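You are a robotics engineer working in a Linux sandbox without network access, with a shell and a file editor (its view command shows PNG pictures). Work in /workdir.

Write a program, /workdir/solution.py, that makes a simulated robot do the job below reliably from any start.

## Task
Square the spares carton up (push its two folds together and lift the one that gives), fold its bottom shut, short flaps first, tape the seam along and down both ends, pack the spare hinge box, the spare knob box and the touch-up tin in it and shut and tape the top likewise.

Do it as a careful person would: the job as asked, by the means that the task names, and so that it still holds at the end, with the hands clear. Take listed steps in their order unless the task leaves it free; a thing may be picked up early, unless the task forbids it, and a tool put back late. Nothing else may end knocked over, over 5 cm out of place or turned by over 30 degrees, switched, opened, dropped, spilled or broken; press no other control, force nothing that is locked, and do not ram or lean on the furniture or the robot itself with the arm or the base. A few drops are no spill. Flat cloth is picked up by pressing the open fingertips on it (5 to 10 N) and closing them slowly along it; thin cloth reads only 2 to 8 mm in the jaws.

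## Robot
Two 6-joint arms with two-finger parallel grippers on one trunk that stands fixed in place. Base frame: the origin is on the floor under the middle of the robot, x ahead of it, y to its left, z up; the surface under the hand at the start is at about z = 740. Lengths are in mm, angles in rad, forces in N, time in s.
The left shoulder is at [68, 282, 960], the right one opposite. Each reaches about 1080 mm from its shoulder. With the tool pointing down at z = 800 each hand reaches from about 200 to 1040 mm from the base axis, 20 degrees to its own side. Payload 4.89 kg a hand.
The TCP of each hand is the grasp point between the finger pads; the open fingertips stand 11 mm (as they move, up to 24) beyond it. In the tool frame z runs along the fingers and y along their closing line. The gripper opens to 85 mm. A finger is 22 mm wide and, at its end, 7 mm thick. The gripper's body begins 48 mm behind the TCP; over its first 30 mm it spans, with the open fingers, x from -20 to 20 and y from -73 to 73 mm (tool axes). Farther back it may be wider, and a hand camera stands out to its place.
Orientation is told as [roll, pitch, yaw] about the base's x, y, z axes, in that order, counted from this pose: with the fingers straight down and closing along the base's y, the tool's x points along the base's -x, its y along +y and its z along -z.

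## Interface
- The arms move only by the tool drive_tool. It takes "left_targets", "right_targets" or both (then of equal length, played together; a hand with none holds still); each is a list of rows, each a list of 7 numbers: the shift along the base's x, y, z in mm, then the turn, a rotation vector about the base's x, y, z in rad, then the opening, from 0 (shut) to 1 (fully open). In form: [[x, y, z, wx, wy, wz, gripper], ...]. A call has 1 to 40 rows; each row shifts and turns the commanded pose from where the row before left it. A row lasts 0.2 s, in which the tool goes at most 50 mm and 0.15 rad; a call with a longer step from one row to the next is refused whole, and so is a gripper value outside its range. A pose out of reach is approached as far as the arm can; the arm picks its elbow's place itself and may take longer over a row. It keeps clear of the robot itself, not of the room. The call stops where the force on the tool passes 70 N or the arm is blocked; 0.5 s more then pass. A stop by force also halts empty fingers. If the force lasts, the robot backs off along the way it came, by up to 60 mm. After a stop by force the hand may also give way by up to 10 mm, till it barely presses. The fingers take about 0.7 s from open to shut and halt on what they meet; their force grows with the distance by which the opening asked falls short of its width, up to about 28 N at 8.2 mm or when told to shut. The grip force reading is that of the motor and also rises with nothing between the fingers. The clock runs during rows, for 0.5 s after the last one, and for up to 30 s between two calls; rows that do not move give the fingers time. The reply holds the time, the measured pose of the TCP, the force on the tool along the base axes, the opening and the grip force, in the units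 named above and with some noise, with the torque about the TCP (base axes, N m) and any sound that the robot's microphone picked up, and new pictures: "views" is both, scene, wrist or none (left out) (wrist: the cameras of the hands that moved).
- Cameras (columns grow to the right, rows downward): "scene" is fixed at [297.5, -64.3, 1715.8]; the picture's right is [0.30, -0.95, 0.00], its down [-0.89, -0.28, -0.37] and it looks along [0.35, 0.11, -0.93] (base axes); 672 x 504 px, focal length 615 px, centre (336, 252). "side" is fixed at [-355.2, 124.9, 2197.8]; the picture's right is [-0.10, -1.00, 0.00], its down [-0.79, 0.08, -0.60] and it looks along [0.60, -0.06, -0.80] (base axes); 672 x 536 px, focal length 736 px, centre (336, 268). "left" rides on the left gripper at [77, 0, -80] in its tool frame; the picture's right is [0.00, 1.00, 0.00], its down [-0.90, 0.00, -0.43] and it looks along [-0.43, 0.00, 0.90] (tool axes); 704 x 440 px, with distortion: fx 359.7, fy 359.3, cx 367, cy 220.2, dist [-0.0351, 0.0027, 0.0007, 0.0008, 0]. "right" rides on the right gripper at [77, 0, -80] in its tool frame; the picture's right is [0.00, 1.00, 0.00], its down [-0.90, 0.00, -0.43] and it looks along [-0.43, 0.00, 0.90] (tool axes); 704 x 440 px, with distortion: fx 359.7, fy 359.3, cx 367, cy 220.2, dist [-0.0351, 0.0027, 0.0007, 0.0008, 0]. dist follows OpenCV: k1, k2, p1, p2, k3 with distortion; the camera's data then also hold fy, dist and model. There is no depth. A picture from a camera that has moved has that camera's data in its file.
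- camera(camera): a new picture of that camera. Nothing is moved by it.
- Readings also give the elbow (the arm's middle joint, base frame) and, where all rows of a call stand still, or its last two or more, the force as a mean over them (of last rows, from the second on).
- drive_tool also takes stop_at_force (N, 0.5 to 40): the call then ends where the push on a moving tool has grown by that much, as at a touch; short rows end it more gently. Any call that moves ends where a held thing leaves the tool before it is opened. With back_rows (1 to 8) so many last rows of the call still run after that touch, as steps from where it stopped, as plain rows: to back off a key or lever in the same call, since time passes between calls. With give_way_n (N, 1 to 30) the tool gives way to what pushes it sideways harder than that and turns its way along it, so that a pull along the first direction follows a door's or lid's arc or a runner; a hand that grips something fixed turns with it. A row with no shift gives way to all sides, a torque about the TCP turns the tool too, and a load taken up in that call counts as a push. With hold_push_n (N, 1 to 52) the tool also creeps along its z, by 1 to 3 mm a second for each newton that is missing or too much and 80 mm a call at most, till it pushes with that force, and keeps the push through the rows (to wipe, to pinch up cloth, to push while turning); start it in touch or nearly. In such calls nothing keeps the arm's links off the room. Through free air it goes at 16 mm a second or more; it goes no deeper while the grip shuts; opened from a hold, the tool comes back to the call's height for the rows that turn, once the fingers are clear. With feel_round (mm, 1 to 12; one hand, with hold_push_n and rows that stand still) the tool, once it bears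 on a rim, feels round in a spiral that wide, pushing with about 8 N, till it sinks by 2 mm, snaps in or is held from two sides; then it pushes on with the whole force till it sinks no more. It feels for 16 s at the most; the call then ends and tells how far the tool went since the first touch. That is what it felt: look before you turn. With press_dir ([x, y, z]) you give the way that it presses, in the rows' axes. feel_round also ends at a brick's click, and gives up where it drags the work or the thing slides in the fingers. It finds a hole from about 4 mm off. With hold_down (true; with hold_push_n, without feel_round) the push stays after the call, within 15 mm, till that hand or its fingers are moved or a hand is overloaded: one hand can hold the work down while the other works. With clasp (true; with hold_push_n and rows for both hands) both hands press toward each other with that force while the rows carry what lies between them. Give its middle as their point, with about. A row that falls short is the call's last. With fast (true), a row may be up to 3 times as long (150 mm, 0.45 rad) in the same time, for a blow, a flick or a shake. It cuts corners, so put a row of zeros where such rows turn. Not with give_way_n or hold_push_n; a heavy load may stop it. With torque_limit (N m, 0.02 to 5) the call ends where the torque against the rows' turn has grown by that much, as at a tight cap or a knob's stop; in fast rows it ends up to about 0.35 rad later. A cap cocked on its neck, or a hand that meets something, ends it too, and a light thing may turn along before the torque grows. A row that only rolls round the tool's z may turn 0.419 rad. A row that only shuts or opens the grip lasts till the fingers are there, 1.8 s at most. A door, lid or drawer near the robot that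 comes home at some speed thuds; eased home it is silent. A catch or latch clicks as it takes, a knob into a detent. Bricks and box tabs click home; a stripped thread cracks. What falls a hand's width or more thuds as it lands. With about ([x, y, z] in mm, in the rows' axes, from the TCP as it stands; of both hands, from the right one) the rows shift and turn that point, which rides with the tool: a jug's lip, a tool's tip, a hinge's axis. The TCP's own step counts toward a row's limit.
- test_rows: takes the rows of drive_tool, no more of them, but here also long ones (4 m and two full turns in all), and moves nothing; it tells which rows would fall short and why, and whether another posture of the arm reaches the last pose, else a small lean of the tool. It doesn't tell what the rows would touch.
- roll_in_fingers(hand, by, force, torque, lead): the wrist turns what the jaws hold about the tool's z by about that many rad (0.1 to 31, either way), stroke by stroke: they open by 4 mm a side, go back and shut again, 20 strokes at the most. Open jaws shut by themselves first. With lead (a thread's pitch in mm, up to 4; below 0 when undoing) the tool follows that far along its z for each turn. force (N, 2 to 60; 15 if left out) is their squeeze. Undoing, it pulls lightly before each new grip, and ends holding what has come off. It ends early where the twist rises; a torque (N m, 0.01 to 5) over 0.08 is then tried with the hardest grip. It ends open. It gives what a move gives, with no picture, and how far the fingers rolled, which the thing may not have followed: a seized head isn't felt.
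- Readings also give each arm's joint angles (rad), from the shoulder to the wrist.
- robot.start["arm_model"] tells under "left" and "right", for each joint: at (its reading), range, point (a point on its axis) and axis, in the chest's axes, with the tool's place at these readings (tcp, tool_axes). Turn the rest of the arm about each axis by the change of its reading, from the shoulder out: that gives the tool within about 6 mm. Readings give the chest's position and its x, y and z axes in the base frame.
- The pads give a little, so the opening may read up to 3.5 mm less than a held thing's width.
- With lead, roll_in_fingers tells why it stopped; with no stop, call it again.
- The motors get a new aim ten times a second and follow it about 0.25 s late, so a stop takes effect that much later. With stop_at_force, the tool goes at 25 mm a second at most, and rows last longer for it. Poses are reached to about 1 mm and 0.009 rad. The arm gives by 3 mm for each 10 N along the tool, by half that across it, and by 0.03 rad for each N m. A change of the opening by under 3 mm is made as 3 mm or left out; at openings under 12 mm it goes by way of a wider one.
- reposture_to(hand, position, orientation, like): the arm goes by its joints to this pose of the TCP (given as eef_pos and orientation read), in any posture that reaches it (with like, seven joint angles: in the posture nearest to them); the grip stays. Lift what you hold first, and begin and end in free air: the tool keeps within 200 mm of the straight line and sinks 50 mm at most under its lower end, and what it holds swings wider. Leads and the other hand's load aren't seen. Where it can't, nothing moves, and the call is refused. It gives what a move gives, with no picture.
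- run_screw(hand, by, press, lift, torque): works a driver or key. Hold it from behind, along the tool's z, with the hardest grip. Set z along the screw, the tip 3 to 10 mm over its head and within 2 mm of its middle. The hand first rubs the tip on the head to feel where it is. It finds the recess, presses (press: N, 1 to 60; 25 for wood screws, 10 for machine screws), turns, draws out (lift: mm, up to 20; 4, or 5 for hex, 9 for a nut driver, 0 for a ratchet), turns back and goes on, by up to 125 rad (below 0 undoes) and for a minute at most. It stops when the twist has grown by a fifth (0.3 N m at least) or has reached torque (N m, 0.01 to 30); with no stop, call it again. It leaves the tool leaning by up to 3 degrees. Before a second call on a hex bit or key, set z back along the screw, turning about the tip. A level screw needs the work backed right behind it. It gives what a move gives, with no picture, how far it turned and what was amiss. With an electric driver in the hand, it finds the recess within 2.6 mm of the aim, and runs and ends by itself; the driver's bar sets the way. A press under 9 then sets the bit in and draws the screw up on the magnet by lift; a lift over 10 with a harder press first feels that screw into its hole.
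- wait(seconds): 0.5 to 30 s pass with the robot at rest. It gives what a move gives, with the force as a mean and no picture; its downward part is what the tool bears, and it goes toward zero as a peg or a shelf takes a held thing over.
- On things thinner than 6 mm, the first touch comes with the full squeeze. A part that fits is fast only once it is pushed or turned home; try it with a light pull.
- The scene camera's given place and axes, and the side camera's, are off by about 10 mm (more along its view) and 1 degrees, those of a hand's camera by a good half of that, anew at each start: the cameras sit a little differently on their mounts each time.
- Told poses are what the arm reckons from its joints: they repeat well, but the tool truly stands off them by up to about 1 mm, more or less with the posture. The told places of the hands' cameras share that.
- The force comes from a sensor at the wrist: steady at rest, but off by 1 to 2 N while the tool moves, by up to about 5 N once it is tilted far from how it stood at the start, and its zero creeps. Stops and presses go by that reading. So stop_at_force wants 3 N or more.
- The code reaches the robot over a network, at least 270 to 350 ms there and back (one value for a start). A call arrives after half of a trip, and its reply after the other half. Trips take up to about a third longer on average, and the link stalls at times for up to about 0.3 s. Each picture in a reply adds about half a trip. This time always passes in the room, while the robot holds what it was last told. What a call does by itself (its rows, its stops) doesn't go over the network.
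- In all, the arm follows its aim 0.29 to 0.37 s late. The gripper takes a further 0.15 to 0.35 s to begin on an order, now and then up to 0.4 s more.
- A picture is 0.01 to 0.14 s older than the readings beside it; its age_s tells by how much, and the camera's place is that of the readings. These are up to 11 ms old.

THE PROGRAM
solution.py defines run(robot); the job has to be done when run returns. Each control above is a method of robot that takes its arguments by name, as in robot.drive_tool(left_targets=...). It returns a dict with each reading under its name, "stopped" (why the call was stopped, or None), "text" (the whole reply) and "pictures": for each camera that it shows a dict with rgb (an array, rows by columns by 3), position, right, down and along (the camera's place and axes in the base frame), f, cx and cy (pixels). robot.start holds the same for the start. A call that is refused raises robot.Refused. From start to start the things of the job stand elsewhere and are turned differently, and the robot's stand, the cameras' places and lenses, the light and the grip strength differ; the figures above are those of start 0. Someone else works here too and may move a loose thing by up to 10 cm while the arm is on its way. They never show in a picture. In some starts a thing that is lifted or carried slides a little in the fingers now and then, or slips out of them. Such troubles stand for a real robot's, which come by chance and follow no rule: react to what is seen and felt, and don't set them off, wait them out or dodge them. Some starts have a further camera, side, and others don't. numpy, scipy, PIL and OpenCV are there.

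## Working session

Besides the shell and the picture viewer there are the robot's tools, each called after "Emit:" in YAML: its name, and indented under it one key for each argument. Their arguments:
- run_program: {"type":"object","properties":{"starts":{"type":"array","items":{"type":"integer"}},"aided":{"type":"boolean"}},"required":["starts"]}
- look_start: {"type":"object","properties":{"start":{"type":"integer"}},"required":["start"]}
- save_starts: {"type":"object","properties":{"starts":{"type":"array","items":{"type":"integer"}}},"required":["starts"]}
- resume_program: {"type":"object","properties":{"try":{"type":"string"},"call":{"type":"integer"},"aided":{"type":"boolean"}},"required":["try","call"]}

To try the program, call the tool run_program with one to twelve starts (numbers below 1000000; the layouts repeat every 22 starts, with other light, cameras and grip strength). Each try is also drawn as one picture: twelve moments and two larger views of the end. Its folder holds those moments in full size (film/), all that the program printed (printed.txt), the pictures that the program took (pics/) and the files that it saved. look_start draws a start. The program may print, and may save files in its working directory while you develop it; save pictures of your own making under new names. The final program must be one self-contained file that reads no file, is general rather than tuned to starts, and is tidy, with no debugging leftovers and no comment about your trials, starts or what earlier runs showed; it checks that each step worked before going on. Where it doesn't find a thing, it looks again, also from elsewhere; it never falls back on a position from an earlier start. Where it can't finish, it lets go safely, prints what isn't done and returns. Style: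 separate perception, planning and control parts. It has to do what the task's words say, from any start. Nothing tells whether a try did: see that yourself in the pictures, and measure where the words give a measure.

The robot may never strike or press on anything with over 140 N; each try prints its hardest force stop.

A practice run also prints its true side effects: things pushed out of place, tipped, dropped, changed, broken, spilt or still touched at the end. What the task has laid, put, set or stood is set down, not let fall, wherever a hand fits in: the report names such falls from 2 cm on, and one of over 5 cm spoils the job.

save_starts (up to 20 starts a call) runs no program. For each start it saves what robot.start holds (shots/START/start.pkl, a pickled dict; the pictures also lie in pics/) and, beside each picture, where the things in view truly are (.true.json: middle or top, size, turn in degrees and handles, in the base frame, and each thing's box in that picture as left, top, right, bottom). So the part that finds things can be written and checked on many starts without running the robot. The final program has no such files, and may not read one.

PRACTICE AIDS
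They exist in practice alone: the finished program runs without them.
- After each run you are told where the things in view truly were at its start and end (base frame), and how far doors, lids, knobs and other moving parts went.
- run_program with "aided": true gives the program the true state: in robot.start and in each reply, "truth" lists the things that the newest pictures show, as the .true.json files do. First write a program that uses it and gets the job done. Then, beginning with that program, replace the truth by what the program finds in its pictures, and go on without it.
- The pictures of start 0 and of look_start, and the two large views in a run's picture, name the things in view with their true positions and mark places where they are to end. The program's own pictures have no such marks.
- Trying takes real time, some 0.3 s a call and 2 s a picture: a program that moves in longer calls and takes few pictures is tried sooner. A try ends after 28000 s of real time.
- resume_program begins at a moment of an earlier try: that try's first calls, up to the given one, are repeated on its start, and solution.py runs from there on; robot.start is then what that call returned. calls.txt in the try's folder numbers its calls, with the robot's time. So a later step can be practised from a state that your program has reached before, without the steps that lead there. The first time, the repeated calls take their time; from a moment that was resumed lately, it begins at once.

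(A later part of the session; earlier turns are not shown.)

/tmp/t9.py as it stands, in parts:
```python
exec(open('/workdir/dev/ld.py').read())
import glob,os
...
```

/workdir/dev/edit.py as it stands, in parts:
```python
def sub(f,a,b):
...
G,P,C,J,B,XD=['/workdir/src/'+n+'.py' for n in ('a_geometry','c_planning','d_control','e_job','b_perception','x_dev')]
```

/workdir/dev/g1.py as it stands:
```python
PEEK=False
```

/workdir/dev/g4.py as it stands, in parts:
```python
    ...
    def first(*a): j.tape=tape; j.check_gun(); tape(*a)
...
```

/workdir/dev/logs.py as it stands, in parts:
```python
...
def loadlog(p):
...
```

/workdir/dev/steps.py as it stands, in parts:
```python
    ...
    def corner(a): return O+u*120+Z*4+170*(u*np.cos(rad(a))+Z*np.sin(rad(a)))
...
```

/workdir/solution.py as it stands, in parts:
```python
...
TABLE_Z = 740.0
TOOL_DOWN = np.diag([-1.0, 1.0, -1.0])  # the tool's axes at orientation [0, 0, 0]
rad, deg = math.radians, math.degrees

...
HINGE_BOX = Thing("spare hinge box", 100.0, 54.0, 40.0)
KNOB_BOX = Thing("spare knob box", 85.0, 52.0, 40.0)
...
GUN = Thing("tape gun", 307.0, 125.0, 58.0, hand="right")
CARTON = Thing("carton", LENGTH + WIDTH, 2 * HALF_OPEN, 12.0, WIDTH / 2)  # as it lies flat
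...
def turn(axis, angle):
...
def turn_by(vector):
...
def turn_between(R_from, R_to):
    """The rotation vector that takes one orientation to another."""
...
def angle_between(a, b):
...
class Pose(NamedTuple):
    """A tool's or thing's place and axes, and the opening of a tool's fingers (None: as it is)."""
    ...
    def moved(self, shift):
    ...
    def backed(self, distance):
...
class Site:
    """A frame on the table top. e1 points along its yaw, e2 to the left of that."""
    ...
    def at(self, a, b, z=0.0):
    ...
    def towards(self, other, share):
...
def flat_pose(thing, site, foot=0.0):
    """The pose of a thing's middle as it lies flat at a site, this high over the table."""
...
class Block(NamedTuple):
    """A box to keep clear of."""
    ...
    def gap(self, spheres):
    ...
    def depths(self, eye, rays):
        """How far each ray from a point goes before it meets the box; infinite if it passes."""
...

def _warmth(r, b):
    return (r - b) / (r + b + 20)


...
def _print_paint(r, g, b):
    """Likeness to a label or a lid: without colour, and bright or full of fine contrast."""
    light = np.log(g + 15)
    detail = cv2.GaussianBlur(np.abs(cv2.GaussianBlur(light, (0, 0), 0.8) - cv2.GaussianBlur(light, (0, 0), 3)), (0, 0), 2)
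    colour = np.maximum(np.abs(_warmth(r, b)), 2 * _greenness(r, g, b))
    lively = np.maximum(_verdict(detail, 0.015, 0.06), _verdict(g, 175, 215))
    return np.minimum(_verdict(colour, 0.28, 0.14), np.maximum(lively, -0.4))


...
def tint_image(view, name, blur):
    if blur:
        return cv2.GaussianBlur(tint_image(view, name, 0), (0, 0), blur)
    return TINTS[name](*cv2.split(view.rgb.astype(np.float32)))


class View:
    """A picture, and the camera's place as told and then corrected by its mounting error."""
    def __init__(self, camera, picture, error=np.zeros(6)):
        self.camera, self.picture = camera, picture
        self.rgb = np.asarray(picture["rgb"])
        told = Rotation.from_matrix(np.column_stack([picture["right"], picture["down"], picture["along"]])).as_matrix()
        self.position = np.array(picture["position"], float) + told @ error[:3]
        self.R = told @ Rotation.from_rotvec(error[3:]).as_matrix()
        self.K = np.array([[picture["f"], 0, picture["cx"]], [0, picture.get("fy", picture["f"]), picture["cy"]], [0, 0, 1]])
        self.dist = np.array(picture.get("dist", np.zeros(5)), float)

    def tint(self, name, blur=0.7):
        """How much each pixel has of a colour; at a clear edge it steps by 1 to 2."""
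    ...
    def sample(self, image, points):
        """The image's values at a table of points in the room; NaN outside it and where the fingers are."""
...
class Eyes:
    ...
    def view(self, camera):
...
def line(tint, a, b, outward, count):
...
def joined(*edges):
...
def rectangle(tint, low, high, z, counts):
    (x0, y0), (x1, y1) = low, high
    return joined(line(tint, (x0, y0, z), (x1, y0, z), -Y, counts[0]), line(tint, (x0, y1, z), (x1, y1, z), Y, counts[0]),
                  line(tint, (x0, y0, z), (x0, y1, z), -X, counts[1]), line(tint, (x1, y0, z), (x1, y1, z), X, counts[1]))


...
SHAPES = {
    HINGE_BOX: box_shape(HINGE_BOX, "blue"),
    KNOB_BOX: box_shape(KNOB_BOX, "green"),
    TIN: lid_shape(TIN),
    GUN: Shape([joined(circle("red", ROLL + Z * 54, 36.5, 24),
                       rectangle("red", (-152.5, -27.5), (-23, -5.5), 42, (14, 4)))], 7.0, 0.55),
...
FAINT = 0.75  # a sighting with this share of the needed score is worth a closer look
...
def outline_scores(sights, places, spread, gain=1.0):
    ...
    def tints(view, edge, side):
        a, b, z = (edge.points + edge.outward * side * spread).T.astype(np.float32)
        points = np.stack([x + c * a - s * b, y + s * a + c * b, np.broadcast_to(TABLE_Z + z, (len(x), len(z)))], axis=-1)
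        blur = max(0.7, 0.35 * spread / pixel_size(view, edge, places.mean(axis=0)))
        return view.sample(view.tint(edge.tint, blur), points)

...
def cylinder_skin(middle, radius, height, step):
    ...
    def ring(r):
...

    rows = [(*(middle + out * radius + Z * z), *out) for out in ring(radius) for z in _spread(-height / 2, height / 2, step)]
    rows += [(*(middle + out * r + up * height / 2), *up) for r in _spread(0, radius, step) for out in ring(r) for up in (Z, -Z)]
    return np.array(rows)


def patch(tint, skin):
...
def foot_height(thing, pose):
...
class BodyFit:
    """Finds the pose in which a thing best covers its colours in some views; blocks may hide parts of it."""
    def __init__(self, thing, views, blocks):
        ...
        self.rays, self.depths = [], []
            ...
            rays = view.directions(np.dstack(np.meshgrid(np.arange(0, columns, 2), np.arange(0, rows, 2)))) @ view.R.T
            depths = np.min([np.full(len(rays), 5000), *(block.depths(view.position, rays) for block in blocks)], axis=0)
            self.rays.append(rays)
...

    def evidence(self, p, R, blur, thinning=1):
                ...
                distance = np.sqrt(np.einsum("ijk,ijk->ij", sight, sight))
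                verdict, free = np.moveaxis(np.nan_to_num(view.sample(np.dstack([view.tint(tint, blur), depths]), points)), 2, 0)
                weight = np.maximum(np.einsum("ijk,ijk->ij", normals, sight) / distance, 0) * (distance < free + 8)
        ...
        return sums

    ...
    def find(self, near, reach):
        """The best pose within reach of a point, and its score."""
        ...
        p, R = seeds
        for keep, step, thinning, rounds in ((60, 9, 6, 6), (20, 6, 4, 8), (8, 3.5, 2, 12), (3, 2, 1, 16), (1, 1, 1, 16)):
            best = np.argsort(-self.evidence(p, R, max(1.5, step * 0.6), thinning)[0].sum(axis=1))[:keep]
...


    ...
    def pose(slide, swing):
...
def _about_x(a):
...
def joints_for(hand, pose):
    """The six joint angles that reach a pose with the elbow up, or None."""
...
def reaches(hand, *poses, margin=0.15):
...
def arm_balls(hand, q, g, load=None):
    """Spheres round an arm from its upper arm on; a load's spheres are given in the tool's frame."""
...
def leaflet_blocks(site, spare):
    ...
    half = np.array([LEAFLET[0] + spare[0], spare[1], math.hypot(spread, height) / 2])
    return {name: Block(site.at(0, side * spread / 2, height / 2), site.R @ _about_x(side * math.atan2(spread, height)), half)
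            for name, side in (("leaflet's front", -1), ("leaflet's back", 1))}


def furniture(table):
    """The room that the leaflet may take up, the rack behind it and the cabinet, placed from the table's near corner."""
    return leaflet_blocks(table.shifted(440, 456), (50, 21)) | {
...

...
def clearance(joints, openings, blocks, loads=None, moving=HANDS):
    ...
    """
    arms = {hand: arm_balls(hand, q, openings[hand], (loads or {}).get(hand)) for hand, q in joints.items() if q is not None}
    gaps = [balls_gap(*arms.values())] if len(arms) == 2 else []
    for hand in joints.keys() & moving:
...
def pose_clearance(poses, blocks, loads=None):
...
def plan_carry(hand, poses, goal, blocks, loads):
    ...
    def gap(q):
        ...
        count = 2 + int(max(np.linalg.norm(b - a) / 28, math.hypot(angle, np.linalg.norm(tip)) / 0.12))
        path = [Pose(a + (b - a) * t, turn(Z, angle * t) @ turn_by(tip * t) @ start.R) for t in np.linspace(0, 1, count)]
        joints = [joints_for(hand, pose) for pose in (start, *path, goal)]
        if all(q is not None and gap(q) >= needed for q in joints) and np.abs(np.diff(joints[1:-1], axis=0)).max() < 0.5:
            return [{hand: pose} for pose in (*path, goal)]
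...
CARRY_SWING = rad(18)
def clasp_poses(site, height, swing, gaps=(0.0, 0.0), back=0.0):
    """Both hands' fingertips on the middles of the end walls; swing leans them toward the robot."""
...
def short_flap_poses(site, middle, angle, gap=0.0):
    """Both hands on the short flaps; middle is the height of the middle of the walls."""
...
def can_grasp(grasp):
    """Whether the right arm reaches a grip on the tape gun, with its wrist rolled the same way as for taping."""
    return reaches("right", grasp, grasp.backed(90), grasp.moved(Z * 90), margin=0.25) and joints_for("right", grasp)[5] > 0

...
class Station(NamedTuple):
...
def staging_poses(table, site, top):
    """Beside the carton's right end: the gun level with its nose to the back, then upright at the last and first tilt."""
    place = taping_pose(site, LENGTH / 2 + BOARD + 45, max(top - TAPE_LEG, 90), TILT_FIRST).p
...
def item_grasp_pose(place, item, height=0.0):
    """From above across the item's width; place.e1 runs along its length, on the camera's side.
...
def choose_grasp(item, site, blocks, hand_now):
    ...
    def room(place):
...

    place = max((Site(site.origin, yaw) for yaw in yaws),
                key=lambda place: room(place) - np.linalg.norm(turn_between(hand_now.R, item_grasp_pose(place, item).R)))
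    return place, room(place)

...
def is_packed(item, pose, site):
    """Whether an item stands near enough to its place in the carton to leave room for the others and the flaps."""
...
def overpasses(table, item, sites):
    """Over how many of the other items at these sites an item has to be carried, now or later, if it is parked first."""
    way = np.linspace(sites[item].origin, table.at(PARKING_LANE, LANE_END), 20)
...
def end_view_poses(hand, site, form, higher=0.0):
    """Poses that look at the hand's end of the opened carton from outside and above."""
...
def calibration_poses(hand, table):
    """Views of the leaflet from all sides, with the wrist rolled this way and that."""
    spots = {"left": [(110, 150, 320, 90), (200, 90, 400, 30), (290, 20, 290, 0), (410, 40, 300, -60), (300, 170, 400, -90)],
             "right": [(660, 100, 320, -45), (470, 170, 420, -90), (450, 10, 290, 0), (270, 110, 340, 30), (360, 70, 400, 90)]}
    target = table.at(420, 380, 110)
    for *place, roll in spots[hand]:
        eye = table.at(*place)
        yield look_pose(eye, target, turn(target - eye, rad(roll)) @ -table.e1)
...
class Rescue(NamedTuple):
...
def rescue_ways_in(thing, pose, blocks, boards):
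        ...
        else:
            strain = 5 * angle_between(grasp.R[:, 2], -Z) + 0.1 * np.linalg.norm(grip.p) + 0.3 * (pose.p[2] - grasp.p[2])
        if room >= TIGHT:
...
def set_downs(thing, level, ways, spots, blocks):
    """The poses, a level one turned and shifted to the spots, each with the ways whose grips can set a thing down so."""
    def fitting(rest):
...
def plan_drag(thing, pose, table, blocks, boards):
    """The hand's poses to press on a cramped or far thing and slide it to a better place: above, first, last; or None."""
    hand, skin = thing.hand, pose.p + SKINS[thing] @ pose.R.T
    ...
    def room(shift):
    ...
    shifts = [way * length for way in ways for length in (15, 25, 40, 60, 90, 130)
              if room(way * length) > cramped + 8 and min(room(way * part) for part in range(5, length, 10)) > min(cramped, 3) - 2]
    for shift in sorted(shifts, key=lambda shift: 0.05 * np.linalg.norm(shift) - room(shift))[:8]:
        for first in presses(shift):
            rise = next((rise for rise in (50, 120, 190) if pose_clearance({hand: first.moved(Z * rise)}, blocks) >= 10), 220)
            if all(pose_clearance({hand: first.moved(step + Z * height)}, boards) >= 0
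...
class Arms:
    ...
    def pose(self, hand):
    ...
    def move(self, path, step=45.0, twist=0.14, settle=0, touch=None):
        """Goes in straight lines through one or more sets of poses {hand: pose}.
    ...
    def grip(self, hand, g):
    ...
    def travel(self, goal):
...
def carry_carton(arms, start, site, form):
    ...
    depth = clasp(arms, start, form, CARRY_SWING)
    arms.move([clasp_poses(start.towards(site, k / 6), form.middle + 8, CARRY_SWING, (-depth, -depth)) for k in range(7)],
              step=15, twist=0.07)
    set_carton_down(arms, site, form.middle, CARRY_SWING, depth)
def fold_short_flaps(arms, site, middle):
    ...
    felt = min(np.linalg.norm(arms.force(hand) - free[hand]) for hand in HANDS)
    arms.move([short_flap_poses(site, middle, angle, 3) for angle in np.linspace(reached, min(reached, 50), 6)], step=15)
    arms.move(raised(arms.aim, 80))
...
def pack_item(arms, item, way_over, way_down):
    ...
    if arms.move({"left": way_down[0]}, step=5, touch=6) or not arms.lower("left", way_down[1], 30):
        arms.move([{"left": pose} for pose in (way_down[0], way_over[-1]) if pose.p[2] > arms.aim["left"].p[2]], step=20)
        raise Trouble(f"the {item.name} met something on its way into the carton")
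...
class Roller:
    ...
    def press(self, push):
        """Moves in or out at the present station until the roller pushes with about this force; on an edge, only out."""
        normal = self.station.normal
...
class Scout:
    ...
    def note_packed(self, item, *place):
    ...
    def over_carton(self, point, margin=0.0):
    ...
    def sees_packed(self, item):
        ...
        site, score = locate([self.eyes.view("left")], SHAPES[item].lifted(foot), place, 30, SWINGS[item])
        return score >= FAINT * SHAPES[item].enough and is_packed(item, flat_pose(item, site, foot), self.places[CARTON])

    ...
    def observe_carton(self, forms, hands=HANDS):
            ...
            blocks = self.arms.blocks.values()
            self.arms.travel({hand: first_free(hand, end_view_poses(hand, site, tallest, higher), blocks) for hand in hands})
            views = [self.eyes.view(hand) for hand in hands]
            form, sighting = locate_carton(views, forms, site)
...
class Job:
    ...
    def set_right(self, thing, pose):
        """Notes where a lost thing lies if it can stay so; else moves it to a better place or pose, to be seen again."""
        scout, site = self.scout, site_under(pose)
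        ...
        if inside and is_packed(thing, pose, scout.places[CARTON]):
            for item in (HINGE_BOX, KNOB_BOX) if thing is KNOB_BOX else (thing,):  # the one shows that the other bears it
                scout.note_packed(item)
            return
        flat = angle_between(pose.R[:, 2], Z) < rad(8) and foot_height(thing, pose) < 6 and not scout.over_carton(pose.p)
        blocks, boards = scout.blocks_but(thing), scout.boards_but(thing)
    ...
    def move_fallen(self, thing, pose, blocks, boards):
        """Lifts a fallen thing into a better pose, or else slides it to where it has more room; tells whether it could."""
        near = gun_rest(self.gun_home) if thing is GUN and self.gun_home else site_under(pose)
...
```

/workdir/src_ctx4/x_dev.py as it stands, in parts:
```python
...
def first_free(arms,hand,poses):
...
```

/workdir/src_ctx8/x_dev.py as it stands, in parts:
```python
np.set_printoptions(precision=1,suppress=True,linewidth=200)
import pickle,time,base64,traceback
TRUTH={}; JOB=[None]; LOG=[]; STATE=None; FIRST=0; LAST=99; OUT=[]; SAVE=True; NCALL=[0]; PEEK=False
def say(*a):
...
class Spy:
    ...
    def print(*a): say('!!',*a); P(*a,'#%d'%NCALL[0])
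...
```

```bash
cd /workdir && cat > /tmp/e5.py <<'E'
exec(open('/workdir/dev/edit.py').read())
sub(G,'rad, deg = math.radians, math.degrees','rad = math.radians')
sub(XD,'import pickle,time,base64,traceback','import pickle,time,base64,traceback\ndeg=math.degrees')
sub(B,'''        self.K = np.array([[picture["f"], 0, picture["cx"]], [0, picture.get("fy", picture["f"]), picture["cy"]], [0, 0, 1]])''',
'''        fx, fy = picture["f"], picture.get("fy", picture["f"])
        self.K = np.array([[fx, 0, picture["cx"]], [0, fy, picture["cy"]], [0, 0, 1]])''')
sub(B,'''    rows = [(*(middle + out * radius + Z * z), *out) for out in ring(radius) for z in _spread(-height / 2, height / 2, step)]
    rows += [(*(middle + out * r + up * height / 2), *up) for r in _spread(0, radius, step) for out in ring(r) for up in (Z, -Z)]
''','''    rows = [(*(middle + out * radius + Z * z), *out)
            for out in ring(radius) for z in _spread(-height / 2, height / 2, step)]
    rows += [(*(middle + out * r + up * height / 2), *up)
             for r in _spread(0, radius, step) for out in ring(r) for up in (Z, -Z)]
''')
sub(B,'''                verdict, free = np.moveaxis(np.nan_to_num(view.sample(np.dstack([view.tint(tint, blur), depths]), points)), 2, 0)''',
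'''                samples = view.sample(np.dstack([view.tint(tint, blur), depths]), points)
                verdict, free = np.moveaxis(np.nan_to_num(samples), 2, 0)''')
sub(B,'''    detail = cv2.GaussianBlur(np.abs(cv2.GaussianBlur(light, (0, 0), 0.8) - cv2.GaussianBlur(light, (0, 0), 3)), (0, 0), 2)''',
'''    detail = _blurred(np.abs(_blurred(light, 0.8) - _blurred(light, 3)), 2)''')
sub(B,'cv2.GaussianBlur(tint_image(view, name, 0), (0, 0), blur)','_blurred(tint_image(view, name, 0), blur)')
sub(B,'def _warmth(r, b):','''def _blurred(image, sigma):
    return cv2.GaussianBlur(image, (0, 0), sigma)


def _warmth(r, b):''')
sub(B,'''    return joined(line(tint, (x0, y0, z), (x1, y0, z), -Y, counts[0]), line(tint, (x0, y1, z), (x1, y1, z), Y, counts[0]),
                  line(tint, (x0, y0, z), (x0, y1, z), -X, counts[1]), line(tint, (x1, y0, z), (x1, y1, z), X, counts[1]))''',
'''    return joined(*(line(tint, (x0, y, z), (x1, y, z), out, counts[0]) for y, out in ((y0, -Y), (y1, Y))),
                  *(line(tint, (x, y0, z), (x, y1, z), out, counts[1]) for x, out in ((x0, -X), (x1, X))))''')
sub(B,'''        points = np.stack([x + c * a - s * b, y + s * a + c * b, np.broadcast_to(TABLE_Z + z, (len(x), len(z)))], axis=-1)''',
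'''        points = np.stack(np.broadcast_arrays(x + c * a - s * b, y + s * a + c * b, TABLE_Z + z), axis=-1)''')
sub(B,'''            depths = np.min([np.full(len(rays), 5000), *(block.depths(view.position, rays) for block in blocks)], axis=0)''',
'''            depths = np.min([block.depths(view.position, rays) for block in blocks], axis=0, initial=5000)''')
sub(B,'''        for keep, step, thinning, rounds in ((60, 9, 6, 6), (20, 6, 4, 8), (8, 3.5, 2, 12), (3, 2, 1, 16), (1, 1, 1, 16)):''',
'''        stages = (60, 9, 6, 6), (20, 6, 4, 8), (8, 3.5, 2, 12), (3, 2, 1, 16), (1, 1, 1, 16)
        for keep, step, thinning, rounds in stages:''')
sub(P,'''    return {name: Block(site.at(0, side * spread / 2, height / 2), site.R @ _about_x(side * math.atan2(spread, height)), half)
''','''    slope = math.atan2(spread, height)
    return {name: Block(site.at(0, side * spread / 2, height / 2), site.R @ _about_x(side * slope), half)
''')
sub(P,'''    arms = {hand: arm_balls(hand, q, openings[hand], (loads or {}).get(hand)) for hand, q in joints.items() if q is not None}''',
'''    arms = {hand: arm_balls(hand, q, openings[hand], (loads or {}).get(hand))
            for hand, q in joints.items() if q is not None}''')
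sub(P,'''    spots = {"left": [(110, 150, 320, 90), (200, 90, 400, 30), (290, 20, 290, 0), (410, 40, 300, -60), (300, 170, 400, -90)],
             "right": [(660, 100, 320, -45), (470, 170, 420, -90), (450, 10, 290, 0), (270, 110, 340, 30), (360, 70, 400, 90)]}
''','''    spots = {"left": [(110, 150, 320, 90), (200, 90, 400, 30), (290, 20, 290, 0), (410, 40, 300, -60),
                      (300, 170, 400, -90)],
             "right": [(660, 100, 320, -45), (470, 170, 420, -90), (450, 10, 290, 0), (270, 110, 340, 30),
                       (360, 70, 400, 90)]}
''')
sub(P,'''              if room(way * length) > cramped + 8 and min(room(way * part) for part in range(5, length, 10)) > min(cramped, 3) - 2]''',
'''              if room(way * length) > cramped + 8
              and min(room(way * part) for part in range(5, length, 10)) > min(cramped, 3) - 2]''')
sub(P,'''            rise = next((rise for rise in (50, 120, 190) if pose_clearance({hand: first.moved(Z * rise)}, blocks) >= 10), 220)''',
'''            rises = (rise for rise in (50, 120, 190) if pose_clearance({hand: first.moved(Z * rise)}, blocks) >= 10)
            rise = next(rises, 220)''')
sub(P,'The room that the leaflet may take up, the rack behind it and the cabinet, placed from the table\'s near corner.','The room that the leaflet may take up, what is behind it, and the cabinet, from the table\'s near corner.')
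sub(P,'''        path = [Pose(a + (b - a) * t, turn(Z, angle * t) @ turn_by(tip * t) @ start.R) for t in np.linspace(0, 1, count)]''',
'''        path = [Pose(a + (b - a) * t, turn(Z, angle * t) @ turn_by(tip * t) @ start.R)
                for t in np.linspace(0, 1, count)]''')
sub(P,'''        if all(q is not None and gap(q) >= needed for q in joints) and np.abs(np.diff(joints[1:-1], axis=0)).max() < 0.5:''',
'''        free = all(q is not None and gap(q) >= needed for q in joints)
        if free and np.abs(np.diff(joints[1:-1], axis=0)).max() < 0.5:''')
sub(P,'''    return reaches("right", grasp, grasp.backed(90), grasp.moved(Z * 90), margin=0.25) and joints_for("right", grasp)[5] > 0''',
'''    return (reaches("right", grasp, grasp.backed(90), grasp.moved(Z * 90), margin=0.25)
            and joints_for("right", grasp)[5] > 0)''')
sub(P,"Beside the carton's right end: the gun level with its nose to the back, then upright at the last and first tilt.","Beside the carton's right end: the gun level, nose to the back; then upright at the last and the first tilt.")
sub(P,'''    place = max((Site(site.origin, yaw) for yaw in yaws),
                key=lambda place: room(place) - np.linalg.norm(turn_between(hand_now.R, item_grasp_pose(place, item).R)))
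''','''    def turning(place):
        return np.linalg.norm(turn_between(hand_now.R, item_grasp_pose(place, item).R))

    place = max((Site(site.origin, yaw) for yaw in yaws), key=lambda place: room(place) - turning(place))
''')
sub(P,'Over how many of the other items at these sites an item has to be carried, now or later, if it is parked first.','Over how many of the other items at these sites an item has to pass, now or later, if it is parked first.')
sub(P,'''            strain = 5 * angle_between(grasp.R[:, 2], -Z) + 0.1 * np.linalg.norm(grip.p) + 0.3 * (pose.p[2] - grasp.p[2])''',
'''            strain = 5 * angle_between(grasp.R[:, 2], -Z) + 0.1 * np.linalg.norm(grip.p) + 0.3 * (pose.p - grasp.p)[2]''')
sub(P,'The poses, a level one turned and shifted to the spots, each with the ways whose grips can set a thing down so.','A level pose turned and shifted to the spots, each time with the ways whose grips can set a thing down so.')
sub(P,"The hand's poses to press on a cramped or far thing and slide it to a better place: above, first, last; or None.","The hand's poses (above, first, last) to press on a cramped or far thing and slide it free; or None.")
sub(C,'''    arms.move([clasp_poses(start.towards(site, k / 6), form.middle + 8, CARRY_SWING, (-depth, -depth)) for k in range(7)],
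              step=15, twist=0.07)''','''    arms.move([clasp_poses(start.towards(site, k / 6), form.middle + 8, CARRY_SWING, (-depth, -depth))
               for k in range(7)], step=15, twist=0.07)''')
sub(C,'''    arms.move([short_flap_poses(site, middle, angle, 3) for angle in np.linspace(reached, min(reached, 50), 6)], step=15)''',
'''    back = np.linspace(reached, min(reached, 50), 6)
    arms.move([short_flap_poses(site, middle, angle, 3) for angle in back], step=15)''')
sub(C,'''        arms.move([{"left": pose} for pose in (way_down[0], way_over[-1]) if pose.p[2] > arms.aim["left"].p[2]], step=20)''',
'''        way_up = [pose for pose in (way_down[0], way_over[-1]) if pose.p[2] > arms.aim["left"].p[2]]
        arms.move([{"left": pose} for pose in way_up], step=20)''')
sub(C,'Moves in or out at the present station until the roller pushes with about this force; on an edge, only out.','Moves in or out at this station until the roller pushes with about this force; on an edge, only out.')
sub(J,'''            self.arms.travel({hand: first_free(hand, end_view_poses(hand, site, tallest, higher), blocks) for hand in hands})''',
'''            self.arms.travel({hand: first_free(hand, end_view_poses(hand, site, tallest, higher), blocks)
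                              for hand in hands})''')
sub(J,'''        return score >= FAINT * SHAPES[item].enough and is_packed(item, flat_pose(item, site, foot), self.places[CARTON])''',
'''        seen = score >= FAINT * SHAPES[item].enough
        return seen and is_packed(item, flat_pose(item, site, foot), self.places[CARTON])''')
sub(J,'Notes where a lost thing lies if it can stay so; else moves it to a better place or pose, to be seen again.','Notes where a lost thing lies if it can stay so; else moves it to a better place or pose.')
sub(J,'''            for item in (HINGE_BOX, KNOB_BOX) if thing is KNOB_BOX else (thing,):  # the one shows that the other bears it
                scout.note_packed(item)
''','''            if thing is KNOB_BOX:  # it could not lie there without the other box under it
                scout.note_packed(HINGE_BOX)
            scout.note_packed(thing)
''')
sub(J,'''        flat = angle_between(pose.R[:, 2], Z) < rad(8) and foot_height(thing, pose) < 6 and not scout.over_carton(pose.p)''',
'''        flat = (angle_between(pose.R[:, 2], Z) < rad(8) and foot_height(thing, pose) < 6
                and not scout.over_carton(pose.p))''')
sub(J,'Lifts a fallen thing into a better pose, or else slides it to where it has more room; tells whether it could.','Lifts a fallen thing into a better pose, or else slides it to a better place; tells whether it could.')
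E
python3 /tmp/e5.py; python3 dev/final.py && python3 dev/lint.py solution.py; awk 'length>120' solution.py; python3 /tmp/t9.py; python3 /tmp/t6.py 0 3 | cut -c1-200; cat > /tmp/t14.py <<'E'
exec(open('/workdir/dev/ld.py').read())
L=loadlog('runs/049_start157/log.pkl'); i=[k for k,e in enumerate(L) if e['tag']=='inspect tape gun'][1]; e=L[i]
p,s=BodyFit(GUN,[View(f['cam'],f['pic'],f['error']) for f in L[i-3:i+1]],[Block(*b) for b in e['boards']]).find(e['pose'][0],300); print(p.p-e['pose'][0],s)
E
python3 /tmp/t14.py; ./b.sh src/x_dev.py dev/g1.py; rm -rf src_ctx9; cp -r src src_ctx9
```

```text
undefined {}
unused ['_', '__init__', 'run']
long lines [] lines 2790
groove [0.47 0.5  0.55 0.57 0.58 0.61 0.62 0.63] [0.3  0.3  0.31 0.31 0.32 0.34 0.34 0.36]
+rim [0.43 0.52 0.52 0.55 0.56 0.58 0.6  0.6 ] [0.26 0.26 0.26 0.27 0.27 0.27 0.28 0.28]
+rim+disc [0.49 0.49 0.56 0.57 0.59 0.61 0.63 0.63] [0.23 0.23 0.24 0.25 0.25 0.26 0.26 0.27]
0 s_c360 26/82 22/95 27/82 | pack 39/247 42/247 36/260 | gun 45 12/74 37/279 15/279 29/442 37/272 12/74 ; 12/74 37/324 21/324 24/360 37/324 12/74 ; 1s
3 s_c260 27/95 22/82 27/82 | pack 46/247 41/247 46/260 | gun 45 15/74 47/279 16/279 29/442 47/270 15/74 ; 15/74 47/324 18/324 24/360 47/324 15/74 ; 1s
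[ 0.08  0.01 -0.19] 0.45062528226098036
```

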